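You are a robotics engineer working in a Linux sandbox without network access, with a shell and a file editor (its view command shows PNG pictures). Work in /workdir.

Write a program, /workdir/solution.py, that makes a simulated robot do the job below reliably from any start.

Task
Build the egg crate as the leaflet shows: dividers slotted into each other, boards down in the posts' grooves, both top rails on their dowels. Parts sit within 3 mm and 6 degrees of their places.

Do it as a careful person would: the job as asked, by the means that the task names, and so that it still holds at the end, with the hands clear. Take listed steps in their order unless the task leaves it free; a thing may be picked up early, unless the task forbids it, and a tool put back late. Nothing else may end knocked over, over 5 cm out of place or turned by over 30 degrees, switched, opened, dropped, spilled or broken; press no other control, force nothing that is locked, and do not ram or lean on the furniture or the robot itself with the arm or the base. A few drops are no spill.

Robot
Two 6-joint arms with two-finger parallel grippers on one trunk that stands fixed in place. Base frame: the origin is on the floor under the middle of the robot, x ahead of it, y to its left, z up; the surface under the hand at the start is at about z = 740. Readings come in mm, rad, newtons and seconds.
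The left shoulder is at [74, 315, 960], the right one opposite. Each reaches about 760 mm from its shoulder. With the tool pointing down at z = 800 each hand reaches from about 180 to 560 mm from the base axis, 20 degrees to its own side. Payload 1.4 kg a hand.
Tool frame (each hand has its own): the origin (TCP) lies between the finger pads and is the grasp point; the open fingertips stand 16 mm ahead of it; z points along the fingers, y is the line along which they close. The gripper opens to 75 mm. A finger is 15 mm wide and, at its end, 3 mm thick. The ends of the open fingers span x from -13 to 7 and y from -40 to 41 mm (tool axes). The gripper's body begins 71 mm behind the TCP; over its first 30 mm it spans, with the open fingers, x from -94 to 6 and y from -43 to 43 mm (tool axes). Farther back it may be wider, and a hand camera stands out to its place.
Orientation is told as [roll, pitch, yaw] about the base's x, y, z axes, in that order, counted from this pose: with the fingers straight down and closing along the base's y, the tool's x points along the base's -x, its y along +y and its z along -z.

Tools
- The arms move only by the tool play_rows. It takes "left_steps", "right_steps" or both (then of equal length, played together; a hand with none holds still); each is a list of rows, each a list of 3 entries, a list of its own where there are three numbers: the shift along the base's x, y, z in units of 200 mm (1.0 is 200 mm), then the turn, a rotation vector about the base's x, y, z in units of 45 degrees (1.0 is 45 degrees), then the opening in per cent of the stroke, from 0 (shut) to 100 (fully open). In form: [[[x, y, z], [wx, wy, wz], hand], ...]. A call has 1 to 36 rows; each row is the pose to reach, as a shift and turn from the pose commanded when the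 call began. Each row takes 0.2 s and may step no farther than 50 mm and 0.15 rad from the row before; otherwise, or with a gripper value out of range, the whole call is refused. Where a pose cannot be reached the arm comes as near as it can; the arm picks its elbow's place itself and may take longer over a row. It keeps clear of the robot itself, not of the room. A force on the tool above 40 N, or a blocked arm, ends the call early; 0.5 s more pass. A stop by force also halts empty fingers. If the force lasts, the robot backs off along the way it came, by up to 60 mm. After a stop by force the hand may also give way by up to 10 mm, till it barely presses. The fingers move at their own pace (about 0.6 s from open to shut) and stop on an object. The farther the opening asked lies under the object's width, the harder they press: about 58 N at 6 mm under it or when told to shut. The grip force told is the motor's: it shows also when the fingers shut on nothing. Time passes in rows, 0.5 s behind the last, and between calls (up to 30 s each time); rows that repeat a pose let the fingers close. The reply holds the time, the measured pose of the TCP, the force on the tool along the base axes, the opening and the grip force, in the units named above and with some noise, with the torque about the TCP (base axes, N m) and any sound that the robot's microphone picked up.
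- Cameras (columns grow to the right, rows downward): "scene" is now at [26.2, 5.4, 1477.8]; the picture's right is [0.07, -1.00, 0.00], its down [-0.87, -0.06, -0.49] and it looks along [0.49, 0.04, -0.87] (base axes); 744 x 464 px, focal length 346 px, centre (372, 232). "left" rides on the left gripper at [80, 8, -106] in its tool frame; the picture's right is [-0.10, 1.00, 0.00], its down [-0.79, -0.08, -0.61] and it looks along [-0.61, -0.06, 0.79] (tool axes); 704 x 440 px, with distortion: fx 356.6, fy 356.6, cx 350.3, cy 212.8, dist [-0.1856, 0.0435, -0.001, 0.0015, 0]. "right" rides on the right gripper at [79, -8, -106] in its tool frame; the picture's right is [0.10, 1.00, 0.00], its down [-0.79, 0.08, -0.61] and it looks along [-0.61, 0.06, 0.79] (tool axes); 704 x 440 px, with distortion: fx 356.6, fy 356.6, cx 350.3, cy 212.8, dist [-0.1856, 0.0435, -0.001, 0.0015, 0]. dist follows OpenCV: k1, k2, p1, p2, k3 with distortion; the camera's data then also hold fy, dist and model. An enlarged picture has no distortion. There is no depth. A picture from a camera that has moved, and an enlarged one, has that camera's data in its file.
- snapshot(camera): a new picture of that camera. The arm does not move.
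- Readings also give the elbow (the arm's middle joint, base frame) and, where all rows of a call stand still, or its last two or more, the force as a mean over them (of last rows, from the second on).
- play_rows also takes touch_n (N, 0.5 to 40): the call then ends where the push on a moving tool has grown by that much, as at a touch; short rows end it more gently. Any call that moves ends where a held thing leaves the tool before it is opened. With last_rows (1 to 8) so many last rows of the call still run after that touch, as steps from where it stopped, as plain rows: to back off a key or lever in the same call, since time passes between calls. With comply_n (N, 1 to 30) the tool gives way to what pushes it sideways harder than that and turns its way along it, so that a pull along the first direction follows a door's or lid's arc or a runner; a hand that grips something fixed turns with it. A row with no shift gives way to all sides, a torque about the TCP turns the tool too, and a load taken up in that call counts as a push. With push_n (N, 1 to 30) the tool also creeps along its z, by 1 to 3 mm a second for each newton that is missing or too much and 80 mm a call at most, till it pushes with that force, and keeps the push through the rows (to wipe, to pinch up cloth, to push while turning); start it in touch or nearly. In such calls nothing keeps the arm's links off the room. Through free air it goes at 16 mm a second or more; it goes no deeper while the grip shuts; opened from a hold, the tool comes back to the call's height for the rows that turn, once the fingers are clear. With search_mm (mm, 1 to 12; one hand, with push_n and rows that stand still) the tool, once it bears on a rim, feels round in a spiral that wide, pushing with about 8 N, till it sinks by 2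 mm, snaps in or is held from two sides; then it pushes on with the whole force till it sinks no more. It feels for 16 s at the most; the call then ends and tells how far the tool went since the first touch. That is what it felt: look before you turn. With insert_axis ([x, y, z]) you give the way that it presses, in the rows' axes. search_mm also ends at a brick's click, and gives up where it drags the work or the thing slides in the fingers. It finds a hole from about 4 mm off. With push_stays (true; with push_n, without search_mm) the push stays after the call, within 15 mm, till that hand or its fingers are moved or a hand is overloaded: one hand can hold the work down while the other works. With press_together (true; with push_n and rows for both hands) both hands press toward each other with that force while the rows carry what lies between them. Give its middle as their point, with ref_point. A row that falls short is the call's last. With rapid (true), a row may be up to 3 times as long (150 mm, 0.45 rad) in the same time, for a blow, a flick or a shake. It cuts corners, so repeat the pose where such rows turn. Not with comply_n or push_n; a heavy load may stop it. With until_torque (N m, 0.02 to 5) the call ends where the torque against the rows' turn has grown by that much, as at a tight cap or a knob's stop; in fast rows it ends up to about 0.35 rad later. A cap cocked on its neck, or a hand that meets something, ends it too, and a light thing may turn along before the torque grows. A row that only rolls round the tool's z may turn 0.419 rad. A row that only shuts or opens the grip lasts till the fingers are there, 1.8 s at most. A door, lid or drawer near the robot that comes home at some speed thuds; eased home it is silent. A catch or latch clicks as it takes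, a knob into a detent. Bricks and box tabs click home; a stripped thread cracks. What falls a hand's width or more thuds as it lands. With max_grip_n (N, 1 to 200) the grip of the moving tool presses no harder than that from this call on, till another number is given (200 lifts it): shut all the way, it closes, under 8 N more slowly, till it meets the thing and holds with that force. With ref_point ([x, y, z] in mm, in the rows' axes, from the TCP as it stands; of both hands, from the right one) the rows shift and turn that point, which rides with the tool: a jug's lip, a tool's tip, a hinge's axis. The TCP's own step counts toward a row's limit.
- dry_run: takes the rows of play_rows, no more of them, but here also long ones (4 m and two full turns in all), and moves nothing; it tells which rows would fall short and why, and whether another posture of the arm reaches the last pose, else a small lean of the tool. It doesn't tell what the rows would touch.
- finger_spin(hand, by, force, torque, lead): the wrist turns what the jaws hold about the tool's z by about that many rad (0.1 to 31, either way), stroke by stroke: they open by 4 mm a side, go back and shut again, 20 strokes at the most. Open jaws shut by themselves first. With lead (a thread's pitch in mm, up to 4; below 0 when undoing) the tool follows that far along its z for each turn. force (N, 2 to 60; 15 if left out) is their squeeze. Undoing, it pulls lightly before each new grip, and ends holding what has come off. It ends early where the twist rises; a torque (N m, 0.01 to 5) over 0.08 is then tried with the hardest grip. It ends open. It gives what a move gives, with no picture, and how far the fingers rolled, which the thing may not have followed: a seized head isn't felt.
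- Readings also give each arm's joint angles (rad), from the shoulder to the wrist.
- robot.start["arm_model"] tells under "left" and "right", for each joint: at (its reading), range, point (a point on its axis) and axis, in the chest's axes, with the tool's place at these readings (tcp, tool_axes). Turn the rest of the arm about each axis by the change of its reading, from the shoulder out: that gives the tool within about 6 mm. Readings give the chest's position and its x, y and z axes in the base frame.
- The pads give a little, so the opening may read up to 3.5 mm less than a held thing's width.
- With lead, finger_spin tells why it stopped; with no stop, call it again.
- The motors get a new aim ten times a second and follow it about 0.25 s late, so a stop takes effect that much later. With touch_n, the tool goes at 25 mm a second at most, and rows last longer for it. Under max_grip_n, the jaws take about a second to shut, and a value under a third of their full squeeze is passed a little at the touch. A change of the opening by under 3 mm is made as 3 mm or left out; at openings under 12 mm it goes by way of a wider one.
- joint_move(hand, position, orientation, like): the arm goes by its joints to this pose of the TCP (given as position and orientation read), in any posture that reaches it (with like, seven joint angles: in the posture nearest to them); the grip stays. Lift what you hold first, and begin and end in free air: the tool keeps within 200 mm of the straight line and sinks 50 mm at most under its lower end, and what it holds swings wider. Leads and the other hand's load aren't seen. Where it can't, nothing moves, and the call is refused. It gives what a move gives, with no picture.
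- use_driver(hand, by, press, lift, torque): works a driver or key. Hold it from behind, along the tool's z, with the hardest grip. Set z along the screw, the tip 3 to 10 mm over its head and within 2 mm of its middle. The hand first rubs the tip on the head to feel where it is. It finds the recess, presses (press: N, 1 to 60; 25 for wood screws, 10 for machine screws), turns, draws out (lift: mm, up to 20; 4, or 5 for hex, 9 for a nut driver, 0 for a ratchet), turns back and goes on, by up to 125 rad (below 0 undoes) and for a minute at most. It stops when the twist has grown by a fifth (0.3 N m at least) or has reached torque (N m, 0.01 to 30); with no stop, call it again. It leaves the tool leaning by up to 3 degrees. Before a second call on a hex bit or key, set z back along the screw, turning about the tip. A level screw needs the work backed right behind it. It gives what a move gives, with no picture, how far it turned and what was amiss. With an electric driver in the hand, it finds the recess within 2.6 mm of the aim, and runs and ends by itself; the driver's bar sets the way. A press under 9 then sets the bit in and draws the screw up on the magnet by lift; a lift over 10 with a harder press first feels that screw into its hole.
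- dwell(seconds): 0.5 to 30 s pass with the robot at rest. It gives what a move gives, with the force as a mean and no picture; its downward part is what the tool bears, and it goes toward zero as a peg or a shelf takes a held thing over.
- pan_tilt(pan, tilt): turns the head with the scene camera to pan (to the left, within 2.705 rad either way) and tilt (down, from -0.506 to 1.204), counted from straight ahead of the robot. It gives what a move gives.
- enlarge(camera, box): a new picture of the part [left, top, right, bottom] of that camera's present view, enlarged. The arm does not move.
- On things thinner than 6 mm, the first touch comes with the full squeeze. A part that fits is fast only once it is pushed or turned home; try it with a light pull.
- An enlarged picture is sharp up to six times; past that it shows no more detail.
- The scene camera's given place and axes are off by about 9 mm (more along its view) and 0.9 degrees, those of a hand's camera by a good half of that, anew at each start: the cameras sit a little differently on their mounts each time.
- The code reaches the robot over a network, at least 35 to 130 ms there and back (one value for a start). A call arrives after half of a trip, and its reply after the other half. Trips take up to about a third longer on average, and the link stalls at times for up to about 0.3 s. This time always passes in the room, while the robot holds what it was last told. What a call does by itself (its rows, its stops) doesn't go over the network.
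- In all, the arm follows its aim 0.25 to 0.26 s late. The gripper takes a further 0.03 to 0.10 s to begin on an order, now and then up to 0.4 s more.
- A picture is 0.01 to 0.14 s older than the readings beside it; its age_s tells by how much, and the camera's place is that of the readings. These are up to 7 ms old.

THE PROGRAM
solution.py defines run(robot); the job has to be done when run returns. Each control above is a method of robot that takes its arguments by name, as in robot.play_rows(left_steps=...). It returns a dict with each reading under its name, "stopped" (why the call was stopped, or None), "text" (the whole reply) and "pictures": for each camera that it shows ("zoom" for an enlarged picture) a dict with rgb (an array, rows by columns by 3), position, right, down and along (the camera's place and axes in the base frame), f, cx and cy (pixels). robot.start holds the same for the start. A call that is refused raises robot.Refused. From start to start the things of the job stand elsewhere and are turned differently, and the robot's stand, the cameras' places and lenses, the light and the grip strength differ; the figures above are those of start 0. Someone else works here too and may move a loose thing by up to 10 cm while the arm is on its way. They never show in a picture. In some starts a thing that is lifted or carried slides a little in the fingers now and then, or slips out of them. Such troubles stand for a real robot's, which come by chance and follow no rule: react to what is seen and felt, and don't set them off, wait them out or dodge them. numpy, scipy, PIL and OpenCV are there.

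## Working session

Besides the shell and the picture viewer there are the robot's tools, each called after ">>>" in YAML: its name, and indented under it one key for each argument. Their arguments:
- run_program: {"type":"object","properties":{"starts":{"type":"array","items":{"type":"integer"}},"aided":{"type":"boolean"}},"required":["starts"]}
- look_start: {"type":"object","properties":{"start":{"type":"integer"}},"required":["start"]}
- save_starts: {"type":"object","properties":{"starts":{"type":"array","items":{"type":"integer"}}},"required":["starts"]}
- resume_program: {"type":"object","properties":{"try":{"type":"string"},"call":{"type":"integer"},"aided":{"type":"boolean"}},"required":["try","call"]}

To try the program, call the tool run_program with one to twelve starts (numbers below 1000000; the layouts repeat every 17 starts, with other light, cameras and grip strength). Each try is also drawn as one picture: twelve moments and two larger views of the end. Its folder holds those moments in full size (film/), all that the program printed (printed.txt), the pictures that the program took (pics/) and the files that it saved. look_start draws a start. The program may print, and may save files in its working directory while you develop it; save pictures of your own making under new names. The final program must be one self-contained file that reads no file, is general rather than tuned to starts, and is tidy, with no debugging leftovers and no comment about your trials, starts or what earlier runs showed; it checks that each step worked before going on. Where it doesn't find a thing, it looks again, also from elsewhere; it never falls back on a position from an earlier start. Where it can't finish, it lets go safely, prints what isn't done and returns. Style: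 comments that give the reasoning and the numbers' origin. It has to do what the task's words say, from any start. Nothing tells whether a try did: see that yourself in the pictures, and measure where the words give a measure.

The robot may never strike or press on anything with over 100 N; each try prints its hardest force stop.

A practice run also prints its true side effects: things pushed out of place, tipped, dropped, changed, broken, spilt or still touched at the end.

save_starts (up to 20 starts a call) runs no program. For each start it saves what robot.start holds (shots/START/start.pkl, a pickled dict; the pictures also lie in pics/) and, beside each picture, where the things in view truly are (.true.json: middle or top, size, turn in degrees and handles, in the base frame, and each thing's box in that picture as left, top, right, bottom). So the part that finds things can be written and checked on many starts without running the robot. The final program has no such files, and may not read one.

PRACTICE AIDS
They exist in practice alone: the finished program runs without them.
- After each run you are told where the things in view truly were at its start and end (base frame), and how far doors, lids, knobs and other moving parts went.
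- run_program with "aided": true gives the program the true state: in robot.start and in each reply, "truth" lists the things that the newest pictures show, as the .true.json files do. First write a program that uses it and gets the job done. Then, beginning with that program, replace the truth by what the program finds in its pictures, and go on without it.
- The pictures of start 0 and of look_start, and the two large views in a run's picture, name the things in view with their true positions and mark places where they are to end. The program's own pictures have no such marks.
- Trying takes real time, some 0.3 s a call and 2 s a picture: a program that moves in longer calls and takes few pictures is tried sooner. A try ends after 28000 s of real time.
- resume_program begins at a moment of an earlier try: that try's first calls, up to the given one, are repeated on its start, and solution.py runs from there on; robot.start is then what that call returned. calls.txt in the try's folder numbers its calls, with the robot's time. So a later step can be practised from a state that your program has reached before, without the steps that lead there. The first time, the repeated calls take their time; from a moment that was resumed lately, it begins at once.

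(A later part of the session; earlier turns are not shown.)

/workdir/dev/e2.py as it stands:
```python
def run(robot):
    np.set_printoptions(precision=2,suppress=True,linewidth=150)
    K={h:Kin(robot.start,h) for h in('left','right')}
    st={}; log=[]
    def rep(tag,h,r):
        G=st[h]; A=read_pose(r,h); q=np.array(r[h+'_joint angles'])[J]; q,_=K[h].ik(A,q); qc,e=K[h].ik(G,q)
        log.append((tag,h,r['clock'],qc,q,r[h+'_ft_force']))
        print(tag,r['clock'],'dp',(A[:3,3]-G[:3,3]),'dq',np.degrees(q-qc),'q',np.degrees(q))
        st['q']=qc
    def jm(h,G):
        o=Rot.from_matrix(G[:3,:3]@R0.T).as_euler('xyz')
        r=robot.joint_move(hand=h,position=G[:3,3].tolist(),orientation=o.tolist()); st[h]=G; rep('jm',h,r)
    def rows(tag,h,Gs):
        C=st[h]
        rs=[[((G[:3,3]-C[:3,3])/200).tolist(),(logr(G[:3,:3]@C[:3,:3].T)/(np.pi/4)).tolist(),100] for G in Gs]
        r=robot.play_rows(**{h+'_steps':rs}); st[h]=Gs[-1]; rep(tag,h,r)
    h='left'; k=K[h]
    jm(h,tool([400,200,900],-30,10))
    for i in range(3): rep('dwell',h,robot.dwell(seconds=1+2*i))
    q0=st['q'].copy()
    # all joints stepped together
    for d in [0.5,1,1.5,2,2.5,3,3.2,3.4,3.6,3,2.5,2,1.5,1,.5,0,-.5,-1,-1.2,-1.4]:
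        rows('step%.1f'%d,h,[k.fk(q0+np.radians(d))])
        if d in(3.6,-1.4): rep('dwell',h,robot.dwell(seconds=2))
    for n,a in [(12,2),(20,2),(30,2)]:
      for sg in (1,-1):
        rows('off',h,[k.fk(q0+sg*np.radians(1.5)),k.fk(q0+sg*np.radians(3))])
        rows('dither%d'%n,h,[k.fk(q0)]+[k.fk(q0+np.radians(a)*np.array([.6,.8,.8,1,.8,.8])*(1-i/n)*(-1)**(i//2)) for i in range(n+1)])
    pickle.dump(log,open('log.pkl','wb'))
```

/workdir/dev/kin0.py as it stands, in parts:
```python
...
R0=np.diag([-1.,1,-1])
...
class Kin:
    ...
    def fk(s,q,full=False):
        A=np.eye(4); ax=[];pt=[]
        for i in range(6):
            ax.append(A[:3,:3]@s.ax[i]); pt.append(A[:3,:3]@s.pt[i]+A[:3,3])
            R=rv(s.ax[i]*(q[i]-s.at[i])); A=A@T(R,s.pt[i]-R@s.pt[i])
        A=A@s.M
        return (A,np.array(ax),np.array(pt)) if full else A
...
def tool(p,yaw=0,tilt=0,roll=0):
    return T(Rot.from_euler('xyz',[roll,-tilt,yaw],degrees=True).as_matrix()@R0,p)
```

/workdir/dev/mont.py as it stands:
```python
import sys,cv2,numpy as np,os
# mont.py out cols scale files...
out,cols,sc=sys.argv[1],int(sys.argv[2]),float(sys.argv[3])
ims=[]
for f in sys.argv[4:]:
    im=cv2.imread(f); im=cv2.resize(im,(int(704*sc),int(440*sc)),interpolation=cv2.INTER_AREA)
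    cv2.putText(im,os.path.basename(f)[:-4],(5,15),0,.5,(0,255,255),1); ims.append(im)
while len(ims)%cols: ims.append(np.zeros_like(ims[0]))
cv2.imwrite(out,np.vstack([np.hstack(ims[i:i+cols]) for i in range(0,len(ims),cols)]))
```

```bash
cd /workdir; head -25 runs/005*/printed.txt
```

```text
jm 1.5 dp [-4.4  2.2 -4.9] dq [ 0.24  1.43 -0.76  1.81  0.36 -1.63] q [ 17.15  21.77  97.17  53.79  88.1  -14.52]
dwell 3.1 dp [-2.9  1.1 -5.2] dq [ 0.24  1.48 -0.77  1.36  0.37 -0.82] q [ 17.16  21.81  97.16  53.34  88.11 -13.71]
dwell 6.7 dp [-3.   1.3 -5.3] dq [ 0.22  1.45 -0.71  1.33  0.36 -0.85] q [ 17.13  21.78  97.22  53.31  88.11 -13.73]
dwell 12.2 dp [-3.2  1.5 -5.3] dq [ 0.18  1.3  -0.5   1.16  0.35 -0.77] q [ 17.09  21.63  97.43  53.14  88.09 -13.65]
step0.5 13.0 dp [ 1.08  1.1  -1.  ] dq [-0.18  0.9  -0.99  0.89 -0.13 -0.85] q [ 17.23  21.74  97.44  53.37  88.12 -13.24]
step1.0 14.0 dp [2.51 0.78 0.53] dq [-0.38  0.36 -0.64  0.24 -0.44 -0.68] q [ 17.54  21.7   98.29  53.22  88.3  -12.56]
step1.5 14.8 dp [ 5.28 -2.55  4.07] dq [-0.25 -0.1  -0.93 -0.11 -0.88 -0.39] q [ 18.16  21.73  98.5   53.37  88.36 -11.78]
step2.0 15.5 dp [ 7.88 -2.39  6.23] dq [-0.56 -0.57 -0.9  -0.56 -1.23 -0.71] q [ 18.36  21.76  99.03  53.42  88.51 -11.6 ]
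step2.5 16.3 dp [ 8.71 -4.25  7.31] dq [-0.28 -0.96 -0.73 -0.98 -1.08 -0.46] q [ 19.13  21.87  99.7   53.5   89.17 -10.84]
step3.0 17.1 dp [11.16 -4.22  8.9 ] dq [-0.39 -1.46 -0.59 -1.53 -1.04 -0.75] q [ 19.52  21.87 100.35  53.46  89.71 -10.63]
step3.2 18.0 dp [10.44 -3.45  7.55] dq [-0.51 -1.35 -0.43 -1.55 -1.06 -0.6 ] q [ 19.6   22.19 100.7   53.63  89.89 -10.28]
step3.4 18.7 dp [10.73 -3.51  6.86] dq [-0.54 -1.03 -0.72 -1.32 -1.16 -0.92] q [ 19.77  22.7  100.61  54.06  89.98 -10.4 ]
step3.6 19.6 dp [10.21 -3.38  6.65] dq [-0.54 -1.3  -0.35 -1.6  -1.09 -0.69] q [ 19.97  22.64 101.18  53.98  90.25  -9.98]
dwell 22.2 dp [ 9.41 -3.48  6.25] dq [-0.43 -1.22 -0.33 -1.48 -1.   -0.69] q [ 20.09  22.71 101.2   54.1   90.35  -9.98]
step3.0 23.0 dp [ 2.66 -2.12  2.  ] dq [-0.01 -0.73  0.33 -0.95 -0.42 -0.1 ] q [ 19.91  22.61 101.26  54.03  90.33  -9.99]
step2.5 23.7 dp [-2.49 -1.25 -1.79] dq [ 0.29 -0.21  0.74 -0.47 -0.05  0.31] q [ 19.7   22.62 101.17  54.01  90.19 -10.08]
step2.0 24.5 dp [-5.42  0.91 -4.77] dq [ 0.27  0.29  0.89 -0.02  0.36  0.58] q [ 19.18  22.63 100.82  53.96  90.11 -10.31]
step1.5 25.3 dp [-8.72  1.55 -7.63] dq [0.59 0.71 1.09 0.4  0.86 0.51] q [ 19.01  22.54 100.52  53.88  90.11 -10.87]
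step1.0 26.1 dp [-11.19   2.68 -10.37] dq [0.67 1.21 1.08 0.89 1.26 0.88] q [ 18.59  22.55 100.02  53.87  90.   -11.01]
step0.5 26.9 dp [-12.42   4.7  -12.9 ] dq [0.43 1.76 0.91 1.4  1.29 0.65] q [ 17.84  22.59  99.34  53.89  89.54 -11.74]
step0.0 27.6 dp [-14.6   4.9 -13.5] dq [0.43 1.43 1.41 1.4  1.16 0.5 ] q [ 17.35  21.76  99.34  53.38  88.9  -12.38]
step-0.5 28.4 dp [-13.43   3.89 -13.28] dq [0.55 1.8  0.74 1.86 1.34 0.83] q [ 16.97  21.63  98.17  53.35  88.58 -12.55]
step-1.0 29.2 dp [-13.09   3.46 -13.24] dq [0.55 1.69 0.75 1.83 1.25 0.71] q [ 16.46  21.03  97.68  52.81  88.   -13.17]
step-1.2 30.0 dp [-13.54   3.52 -14.6 ] dq [0.6  1.94 0.68 1.97 1.34 0.61] q [ 16.32  21.08  97.42  52.76  87.88 -13.48]
step-1.4 30.7 dp [-11.88   3.66 -13.98] dq [0.38 1.63 0.92 1.42 1.06 0.49] q [ 15.89  20.56  97.45  52.    87.4  -13.79]
```

```bash
cd /workdir; python3 - <<'E'
s=open('dev/e2.py').read()
a=s.index("    for i in range(3): rep('dwell'")
s=s[:a]+'''    q0=st['q'].copy()
    F=np.array([.5,1.6,.9,1.6,1.2,.7])
    def off(sg):
        rows('off',h,[k.fk(q0+sg*np.radians(d)) for d in (1,2,3,2,1,0)])
    for per in (1,2):
      for n,a in [(8,1.5),(16,1.5),(28,1.5)]:
        for sg in (1,-1):
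            off(sg)
            rows('dither p%d n%d'%(per,n),h,[k.fk(q0+np.radians(a)*F*(1-.6*i/n)*(-1)**(i//per)) for i in range(n)]+[k.fk(q0)])
    # pulses
    for a in (1.0,1.2,1.4,1.6,1.8,2.0):
        for sg in (1,1,-1,-1):
            rows('pulse %.1f'%(a*sg),h,[k.fk(q0+sg*np.radians(a)*F),k.fk(q0)])
    pickle.dump(log,open('log.pkl','wb'))
'''
s=s.replace("""r=robot.play_rows(**{h+'_steps':rs})""","""r=robot.play_rows(**{h+'_steps':rs},rapid=True)""").replace(""",'q',np.degrees(q))""",")")
open('dev/e3.py','w').write(s)
E
cat dev/kin0.py dev/e3.py > solution.py
```

```text
(no output)
```

>>> run_program:
  starts: [0]

```text
start 0: the program ran to its end; ended at 98 s after 49 calls; force stops 0; side effects: none; picture: runs/006_start0/film.png
truly, at the start (base frame, mm): egg crate floor middle [575.0, 7.0, 754.0], turned -137.0 degrees; corner post middle [679.0, 398.0, 790.0], turned 162.0 degrees; corner post middle [660.0, 343.0, 790.0], turned 72.0 degrees; corner post middle [642.0, 288.0, 790.0], turned 162.0 degrees; corner post middle [624.0, 233.0, 790.0], turned 72.0 degrees; long divider middle [355.0, 359.0, 773.0], turned -113.0 degrees; long side board middle [425.0, 330.0, 782.0], turned -113.0 degrees; end board middle [550.0, -244.0, 782.0], turned -81.0 degrees; top rail middle [376.0, -256.0, 747.0], turned -87.0 degrees; long divider middle [390.0, 345.0, 773.0], turned -113.0 degrees; long side board middle [460.0, 315.0, 782.0], turned -113.0 degrees; end board middle [587.0, -238.0, 782.0], turned -81.0 degrees; top rail middle [347.0, 20.0, 747.0], turned -68.0 degrees; cross divider middle [437.0, -262.0, 773.0], turned -81.0 degrees; cross divider middle [475.0, -256.0, 773.0], turned -81.0 degrees; cross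 divider middle [512.0, -250.0, 773.0], turned -81.0 degrees
truly, at the end (base frame, mm): egg crate floor middle [575.0, 7.0, 754.0], turned -137.0 degrees; corner post middle [679.0, 398.0, 790.0], turned 162.0 degrees; corner post middle [660.0, 343.0, 790.0], turned 72.0 degrees; corner post middle [642.0, 288.0, 790.0], turned 162.0 degrees; corner post middle [624.0, 233.0, 790.0], turned 72.0 degrees; long divider middle [355.0, 359.0, 773.0], turned -113.0 degrees; long side board middle [425.0, 330.0, 782.0], turned -113.0 degrees; end board middle [550.0, -244.0, 782.0], turned -81.0 degrees; top rail middle [376.0, -256.0, 747.0], turned -87.0 degrees; long divider middle [390.0, 345.0, 773.0], turned -113.0 degrees; long side board middle [460.0, 315.0, 782.0], turned -113.0 degrees; end board middle [587.0, -238.0, 782.0], turned -81.0 degrees; top rail middle [347.0, 20.0, 747.0], turned -68.0 degrees; cross divider middle [437.0, -262.0, 773.0], turned -81.0 degrees; cross divider middle [475.0, -256.0, 773.0], turned -81.0 degrees; cross divider middle [512.0, -250.0, 773.0], turned -81.0 degrees
0.5  -0.98 -1.07 -1.06]
dither p2 n8 46.3 dp [-2.5  2.  -2.9] dq [-0.16  0.24  0.36  0.18  0.05 -0.09]
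off 48.1 dp [-10.6   2.8  -9.9] dq [0.46 1.37 0.58 1.45 0.99 0.72]
dither p2 n16 52.1 dp [-2.3  1.9 -2.2] dq [-0.17  0.1   0.39  0.13  0.01 -0.1 ]
off 53.9 dp [ 8.4 -2.6  8.8] dq [-0.37 -0.97 -0.7  -0.93 -1.07 -0.94]
dither p2 n16 57.9 dp [-1.2  0.5 -2.6] dq [-0.04  0.29  0.22 -0.04 -0.1  -0.2 ]
off 59.7 dp [-10.9   3.2 -11.4] dq [0.4  1.43 0.85 1.17 1.03 0.89]
dither p2 n28 66.1 dp [-0.6 -0.9 -2.5] dq [ 0.14  0.27  0.21 -0.26 -0.06  0.05]
off 67.8 dp [ 8.9 -2.5  9.7] dq [-0.43 -1.28 -0.47 -1.26 -1.1  -0.87]
dither p2 n28 74.2 dp [-0.1  0.1 -2.8] dq [-0.01  0.58 -0.14  0.06  0.01  0.06]
pulse 1.0 75.2 dp [-0.2  0.2 -2.9] dq [-0.05  0.57 -0.11  0.05 -0.05  0.02]
pulse 1.0 76.2 dp [-0.3 -0.3 -2.9] dq [ 0.01  0.59 -0.14  0.07 -0.12 -0.03]
pulse -1.0 77.2 dp [-0.3 -0.4 -2.7] dq [ 0.07  0.57 -0.14  0.08  0.01  0.03]
pulse -1.0 78.1 dp [-0.2 -0.3 -2.6] dq [ 0.06  0.57 -0.18  0.1   0.    0.01]
pulse 1.2 79.1 dp [-0.9  0.6 -3.2] dq [-0.09  0.54  0.02  0.09 -0.09 -0.02]
pulse 1.2 80.1 dp [-1.   0.4 -3.2] dq [ 0.01  0.61 -0.08  0.19  0.06  0.07]
pulse -1.2 81.0 dp [-1.  -0.6 -2.2] dq [ 0.14  0.41 -0.04  0.13  0.02  0.09]
pulse -1.2 82.1 dp [-0.7 -0.3 -1.8] dq [ 0.12  0.36 -0.06  0.12  0.11  0.08]
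pulse 1.4 83.1 dp [-1.1 -0.3 -2. ] dq [ 0.1   0.36 -0.02  0.16  0.01  0.05]
pulse 1.4 84.1 dp [-2.4  0.6 -3.6] dq [0.02 0.4  0.31 0.08 0.04 0.19]
pulse -1.4 85.1 dp [-1.3  0.1 -2.7] dq [ 0.03  0.23  0.32 -0.16 -0.01  0.1 ]
pulse -1.4 86.0 dp [-0.8  1.1 -2.7] dq [-0.14  0.27  0.26 -0.14 -0.04 -0.06]
pulse 1.6 87.0 dp [-2.8  0.8 -3.9] dq [0.06 0.51 0.23 0.26 0.12 0.  ]
pulse 1.6 88.0 dp [-3.3  0.6 -3.9] dq [0.17 0.5  0.25 0.33 0.29 0.22]
pulse -1.6 89.0 dp [-0.3 -0.  -1.2] dq [ 0.05  0.33 -0.17  0.2   0.09  0.02]
pulse -1.6 89.9 dp [ 0.7  0.1 -1.1] dq [-0.04  0.27 -0.12 -0.07  0.03  0.05]
pulse 1.8 90.9 dp [-2.7  0.7 -2.9] dq [0.07 0.48 0.04 0.48 0.14 0.12]
pulse 1.8 91.9 dp [-4.   1.7 -4.1] dq [-0.    0.69  0.04  0.78  0.21  0.2 ]
pulse -1.8 92.9 dp [-0.   0.3  0.8] dq [-0.05 -0.14 -0.    0.06 -0.04 -0.13]
pulse -1.8 93.9 dp [2.8 0.2 1.2] dq [-0.23 -0.19 -0.03 -0.52 -0.24 -0.33]
pulse 2.0 94.8 dp [-2.7  2.8 -6.1] dq [-0.16  0.98  0.11  0.41  0.27 -0.13]
pulse 2.0 95.8 dp [-4.8  1.2 -6.7] dq [0.18 1.06 0.16 0.67 0.37 0.31]
pulse -2.0 96.8 dp [ 2.9 -2.5  3.4] dq [ 0.2  -0.72  0.2  -0.9  -0.07  0.17]
pulse -2.0 97.8 dp [ 3.  -2.7  3.3] dq [ 0.16 -0.76  0.27 -1.02 -0.21  0.14]
```

```bash
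cd /workdir; head -16 runs/006*/printed.txt
```

```text
jm 1.5 dp [-4.9  2.9 -5.8] dq [ 0.23  1.52 -0.66  1.81  0.54 -1.54]
off 3.3 dp [-12.9   3.6 -12.1] dq [0.55 1.49 0.97 1.47 1.25 0.91]
dither p1 n8 5.7 dp [-7.6  2.8 -6.9] dq [0.22 0.72 0.7  0.81 0.67 0.23]
off 7.4 dp [ 6.7 -1.7  7.9] dq [-0.44 -1.16 -0.23 -1.03 -1.07 -0.85]
dither p1 n8 9.8 dp [1.2 0.7 2. ] dq [-0.3  -0.4   0.07 -0.21 -0.35 -0.24]
off 11.6 dp [-14.6   4.5 -14.5] dq [0.4  1.39 1.68 1.01 1.03 0.76]
dither p1 n16 15.6 dp [-5.4  2.7 -6.8] dq [0.1  0.86 0.47 0.57 0.58 0.12]
off 17.5 dp [ 8.3 -1.6  9. ] dq [-0.55 -1.26 -0.34 -1.23 -1.08 -0.71]
dither p1 n16 21.5 dp [ 1.2 -1.3 -1. ] dq [ 0.03  0.14  0.04 -0.44 -0.25 -0.04]
off 23.4 dp [-13.2   3.  -12.9] dq [0.6  1.43 1.23 1.18 1.1  0.85]
dither p1 n28 29.8 dp [-3.3  1.  -3.9] dq [0.18 0.61 0.11 0.51 0.44 0.23]
off 31.6 dp [12.5 -3.2 11.6] dq [-0.5  -0.9  -1.41 -1.03 -1.17 -1.02]
dither p1 n28 38.0 dp [-1.3 -0.2 -1.9] dq [-0.05  0.21  0.15  0.04 -0.34 -0.15]
off 39.7 dp [-15.5   3.3 -14.5] dq [0.64 1.44 1.63 1.18 1.09 1.  ]
dither p2 n8 42.1 dp [-0.1 -0.2  0.7] dq [ 0.03 -0.02 -0.14  0.18  0.03  0.12]
off 43.9 dp [ 8.1 -1.6  9.5] dq [-0.5  -1.23 -0.5  -0.98 -1.07 -1.06]
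```

```bash
cd /workdir; cat > dev/e4.py <<'E'
def run(robot):
    log=[]
    def keep(tag,r,**kw):
        d={k:v for k,v in r.items() if k not in('truth',)}; d['tag']=tag; d.update(kw); log.append(d)
        return r
    def jm(h,G):
        o=Rot.from_matrix(G[:3,:3]@R0.T).as_euler('xyz')
        try:
            r=robot.joint_move(hand=h,position=G[:3,3].tolist(),orientation=o.tolist())
        except robot.Refused as e:
            print('refused',e); return None
        keep('jm',r,hand=h,cmd=G); return r
    def zoom(h,c,z):
        w,hh=352/z,220/z
        r=keep('zoom',robot.enlarge(camera=h,box=[c[0]-w,c[1]-hh,c[0]+w,c[1]+hh]),hand=h)
        print(r['text'], {a:b for a,b in r['pictures']['zoom'].items() if a!='rgb'})
    jm('left',tool([330,400,950]))
    for h,G,zs in [('left',tool([400,200,900],-30,10),[]),('left',tool([420,100,860],-30,15),[((213,175),5),((158,113),5),((415,180),5),((620,150),3)]),('left',tool([500,280,900],0,20),[((325,190),3)]),('left',tool([400,330,880],60,0),[((370,100),3)]),
          ('left',tool([330,350,880],0,0),[((350,100),2.5),((350,220),2.5)]),
          ('left',tool([250,560,950],0,0),[]),
                ('right',tool([400,-150,880],30,10),[]),('right',tool([450,-250,870],90,0),[((460,190),4)]),('right',tool([370,-260,850],0,20),[((350,200),2.5)])]:
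        r=jm(h,G)
        if r is None: continue
        keep('dw',robot.dwell(seconds=1))
        keep('snap',robot.snapshot(camera=h),hand=h)
        for c,z in zs: zoom(h,c,z)
    pickle.dump(log,open('log.pkl','wb'))
E
cat dev/kin0.py dev/e4.py > solution.py
```

```text
(no output)
```

>>> run_program:
  starts: [0]

```text
start 0: the program crashed; ended at 7 s after 11 calls; force stops 0; side effects: none; picture: runs/007_start0/film.png
truly, at the start (base frame, mm): egg crate floor middle [575.0, 7.0, 754.0], turned -137.0 degrees; corner post middle [679.0, 398.0, 790.0], turned 162.0 degrees; corner post middle [660.0, 343.0, 790.0], turned 72.0 degrees; corner post middle [642.0, 288.0, 790.0], turned 162.0 degrees; corner post middle [624.0, 233.0, 790.0], turned 72.0 degrees; long divider middle [355.0, 359.0, 773.0], turned -113.0 degrees; long side board middle [425.0, 330.0, 782.0], turned -113.0 degrees; end board middle [550.0, -244.0, 782.0], turned -81.0 degrees; top rail middle [376.0, -256.0, 747.0], turned -87.0 degrees; long divider middle [390.0, 345.0, 773.0], turned -113.0 degrees; long side board middle [460.0, 315.0, 782.0], turned -113.0 degrees; end board middle [587.0, -238.0, 782.0], turned -81.0 degrees; top rail middle [347.0, 20.0, 747.0], turned -68.0 degrees; cross divider middle [437.0, -262.0, 773.0], turned -81.0 degrees; cross divider middle [475.0, -256.0, 773.0], turned -81.0 degrees; cross divider middle [512.0, -250.0, 773.0], turned -81.0 degrees
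truly, at the end (base frame, mm): egg crate floor middle [575.0, 7.0, 754.0], turned -137.0 degrees; corner post middle [642.0, 288.0, 790.0], turned 162.0 degrees; corner post middle [624.0, 233.0, 790.0], turned 72.0 degrees; long divider middle [355.0, 359.0, 773.0], turned -113.0 degrees; long side board middle [425.0, 330.0, 782.0], turned -113.0 degrees; end board middle [550.0, -244.0, 782.0], turned -81.0 degrees; top rail middle [376.0, -256.0, 747.0], turned -87.0 degrees; long divider middle [390.0, 345.0, 773.0], turned -113.0 degrees; long side board middle [460.0, 315.0, 782.0], turned -113.0 degrees; end board middle [587.0, -238.0, 782.0], turned -81.0 degrees; top rail middle [347.0, 20.0, 747.0], turned -68.0 degrees; cross divider middle [437.0, -262.0, 773.0], turned -81.0 degrees; cross divider middle [475.0, -256.0, 773.0], turned -81.0 degrees; cross divider middle [512.0, -250.0, 773.0], turned -81.0 degrees; short slotted stand middle [408.0, 337.0, 751.0], turned -113.0 degrees; post block middle [651.0, 316.0, 748.0], turned -108.0 degrees
4.45 times; it has an f, cx and cy of its own {'position': array([325. , 162.5, 945.8]), 'right': array([0.5986, 0.8011, 0.0054]), 'down': array([ 0.5008, -0.3794,  0.778 ]), 'along': array([ 0.6253, -0.4631, -0.6282]), 'f': 1588.0, 'cx': 1004.1, 'cy': 402.5, 'age_s': 0.043}
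3.90 times; it has an f, cx and cy of its own {'position': array([325. , 162.5, 945.8]), 'right': array([0.5986, 0.8011, 0.0054]), 'down': array([ 0.5007, -0.3794,  0.778 ]), 'along': array([ 0.6253, -0.4631, -0.6281]), 'f': 1392.3, 'cx': 1193.8, 'cy': 658.1, 'age_s': 0.023}
4.83 times; it has an f, cx and cy of its own {'position': array([325. , 162.5, 945.8]), 'right': array([0.5986, 0.8011, 0.0054]), 'down': array([ 0.5007, -0.3794,  0.7781]), 'along': array([ 0.6253, -0.4631, -0.6281]), 'f': 1724.1, 'cx': 27.7, 'cy': 384.9, 'age_s': 0.036}
Traceback (most recent call last):
  File "solution.py", line 62, in run
    for c,z in zs: zoom(h,c,z)
                   ~~~~^^^^^^^
  File "solution.py", line 51, in zoom
    r=keep('zoom',robot.enlarge(camera=h,box=[c[0]-w,c[1]-hh,c[0]+w,c[1]+hh]),hand=h)
                  ~~~~~~~~~~~~~^^^^^^^^^^^^^^^^^^^^^^^^^^^^^^^^^^^^^^^^^^^^^^
Refused: 737.3333333333334 is not a number from 0 to 704
```

```bash
cd /workdir; cd runs/007*/pics; ls *zoom.png;  python3 ../../../dev/mont.py ../../../dev/a.png 2 1 $(ls *zoom.png | head -10)
```

```text
009_zoom.png
010_zoom.png
011_zoom.png
```

View /workdir/dev/a.png

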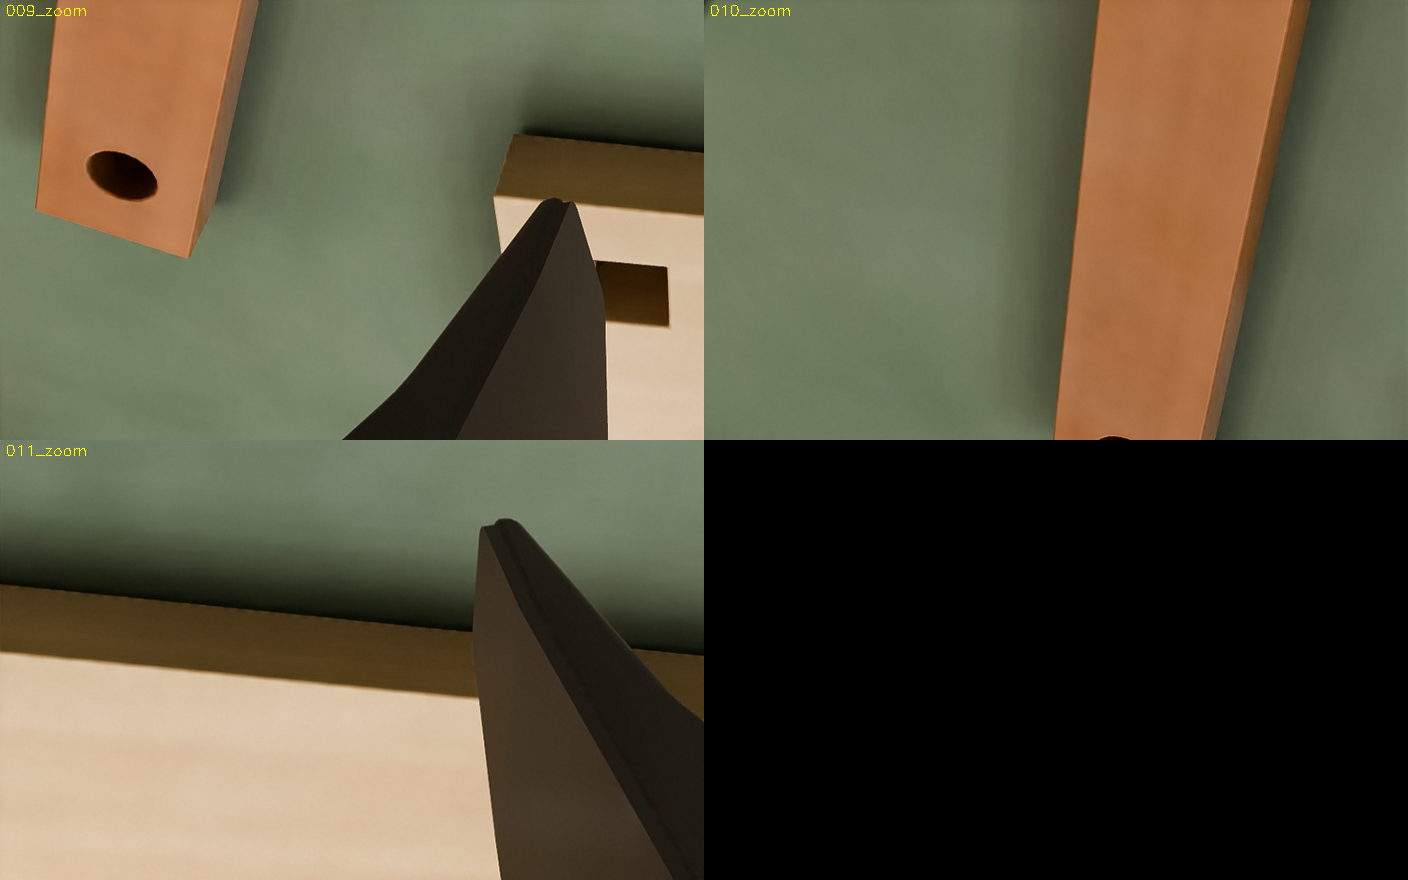

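```bash
cd /workdir; python3 - <<'E'
s=open('dev/e4.py').read()
s=s.replace("box=[c[0]-w,c[1]-hh,c[0]+w,c[1]+hh]","box=[max(0,c[0]-w),max(0,c[1]-hh),min(704,c[0]+w),min(440,c[1]+hh)]")
s=s.replace("('left',tool([420,100,860],-30,15),[(","('left',tool([420,100,860],-30,15),[]),('left',tool([480,100,840],-30,30),[(")
s=s.replace("""        print(r['text'], {a:b for a,b in r['pictures']['zoom'].items() if a!='rgb'})\n""","")
open('dev/e4.py','w').write(s)
E
cat dev/kin0.py dev/e4.py > solution.py
```

```text
(no output)
```

>>> run_program:
  starts: [0]

```text
start 0: the program ran to its end; ended at 30 s after 41 calls; force stops 0; side effects: none; picture: runs/008_start0/film.png
truly, at the start (base frame, mm): egg crate floor middle [575.0, 7.0, 754.0], turned -137.0 degrees; corner post middle [679.0, 398.0, 790.0], turned 162.0 degrees; corner post middle [660.0, 343.0, 790.0], turned 72.0 degrees; corner post middle [642.0, 288.0, 790.0], turned 162.0 degrees; corner post middle [624.0, 233.0, 790.0], turned 72.0 degrees; long divider middle [355.0, 359.0, 773.0], turned -113.0 degrees; long side board middle [425.0, 330.0, 782.0], turned -113.0 degrees; end board middle [550.0, -244.0, 782.0], turned -81.0 degrees; top rail middle [376.0, -256.0, 747.0], turned -87.0 degrees; long divider middle [390.0, 345.0, 773.0], turned -113.0 degrees; long side board middle [460.0, 315.0, 782.0], turned -113.0 degrees; end board middle [587.0, -238.0, 782.0], turned -81.0 degrees; top rail middle [347.0, 20.0, 747.0], turned -68.0 degrees; cross divider middle [437.0, -262.0, 773.0], turned -81.0 degrees; cross divider middle [475.0, -256.0, 773.0], turned -81.0 degrees; cross divider middle [512.0, -250.0, 773.0], turned -81.0 degrees
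truly, at the end (base frame, mm): egg crate floor middle [575.0, 7.0, 754.0], turned -137.0 degrees; corner post middle [679.0, 398.0, 790.0], turned 162.0 degrees; corner post middle [660.0, 343.0, 790.0], turned 72.0 degrees; corner post middle [642.0, 288.0, 790.0], turned 162.0 degrees; corner post middle [624.0, 233.0, 790.0], turned 72.0 degrees; long divider middle [355.0, 359.0, 773.0], turned -113.0 degrees; long side board middle [425.0, 330.0, 782.0], turned -113.0 degrees; end board middle [550.0, -244.0, 782.0], turned -81.0 degrees; top rail middle [376.0, -256.0, 747.0], turned -87.0 degrees; long divider middle [390.0, 345.0, 773.0], turned -113.0 degrees; long side board middle [460.0, 315.0, 782.0], turned -113.0 degrees; end board middle [587.0, -238.0, 782.0], turned -81.0 degrees; top rail middle [347.0, 20.0, 747.0], turned -68.0 degrees; cross divider middle [437.0, -262.0, 773.0], turned -81.0 degrees; cross divider middle [475.0, -256.0, 773.0], turned -81.0 degrees; cross divider middle [512.0, -250.0, 773.0], turned -81.0 degrees
```

```bash
cd /workdir; cd runs/008*/pics; ls *zoom.png;  python3 ../../../dev/mont.py ../../../dev/a.png 2 1 $(ls *zoom.png | head -10)
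```

```text
012_zoom.png
013_zoom.png
014_zoom.png
015_zoom.png
020_zoom.png
024_zoom.png
029_zoom.png
030_zoom.png
041_zoom.png
046_zoom.png
```

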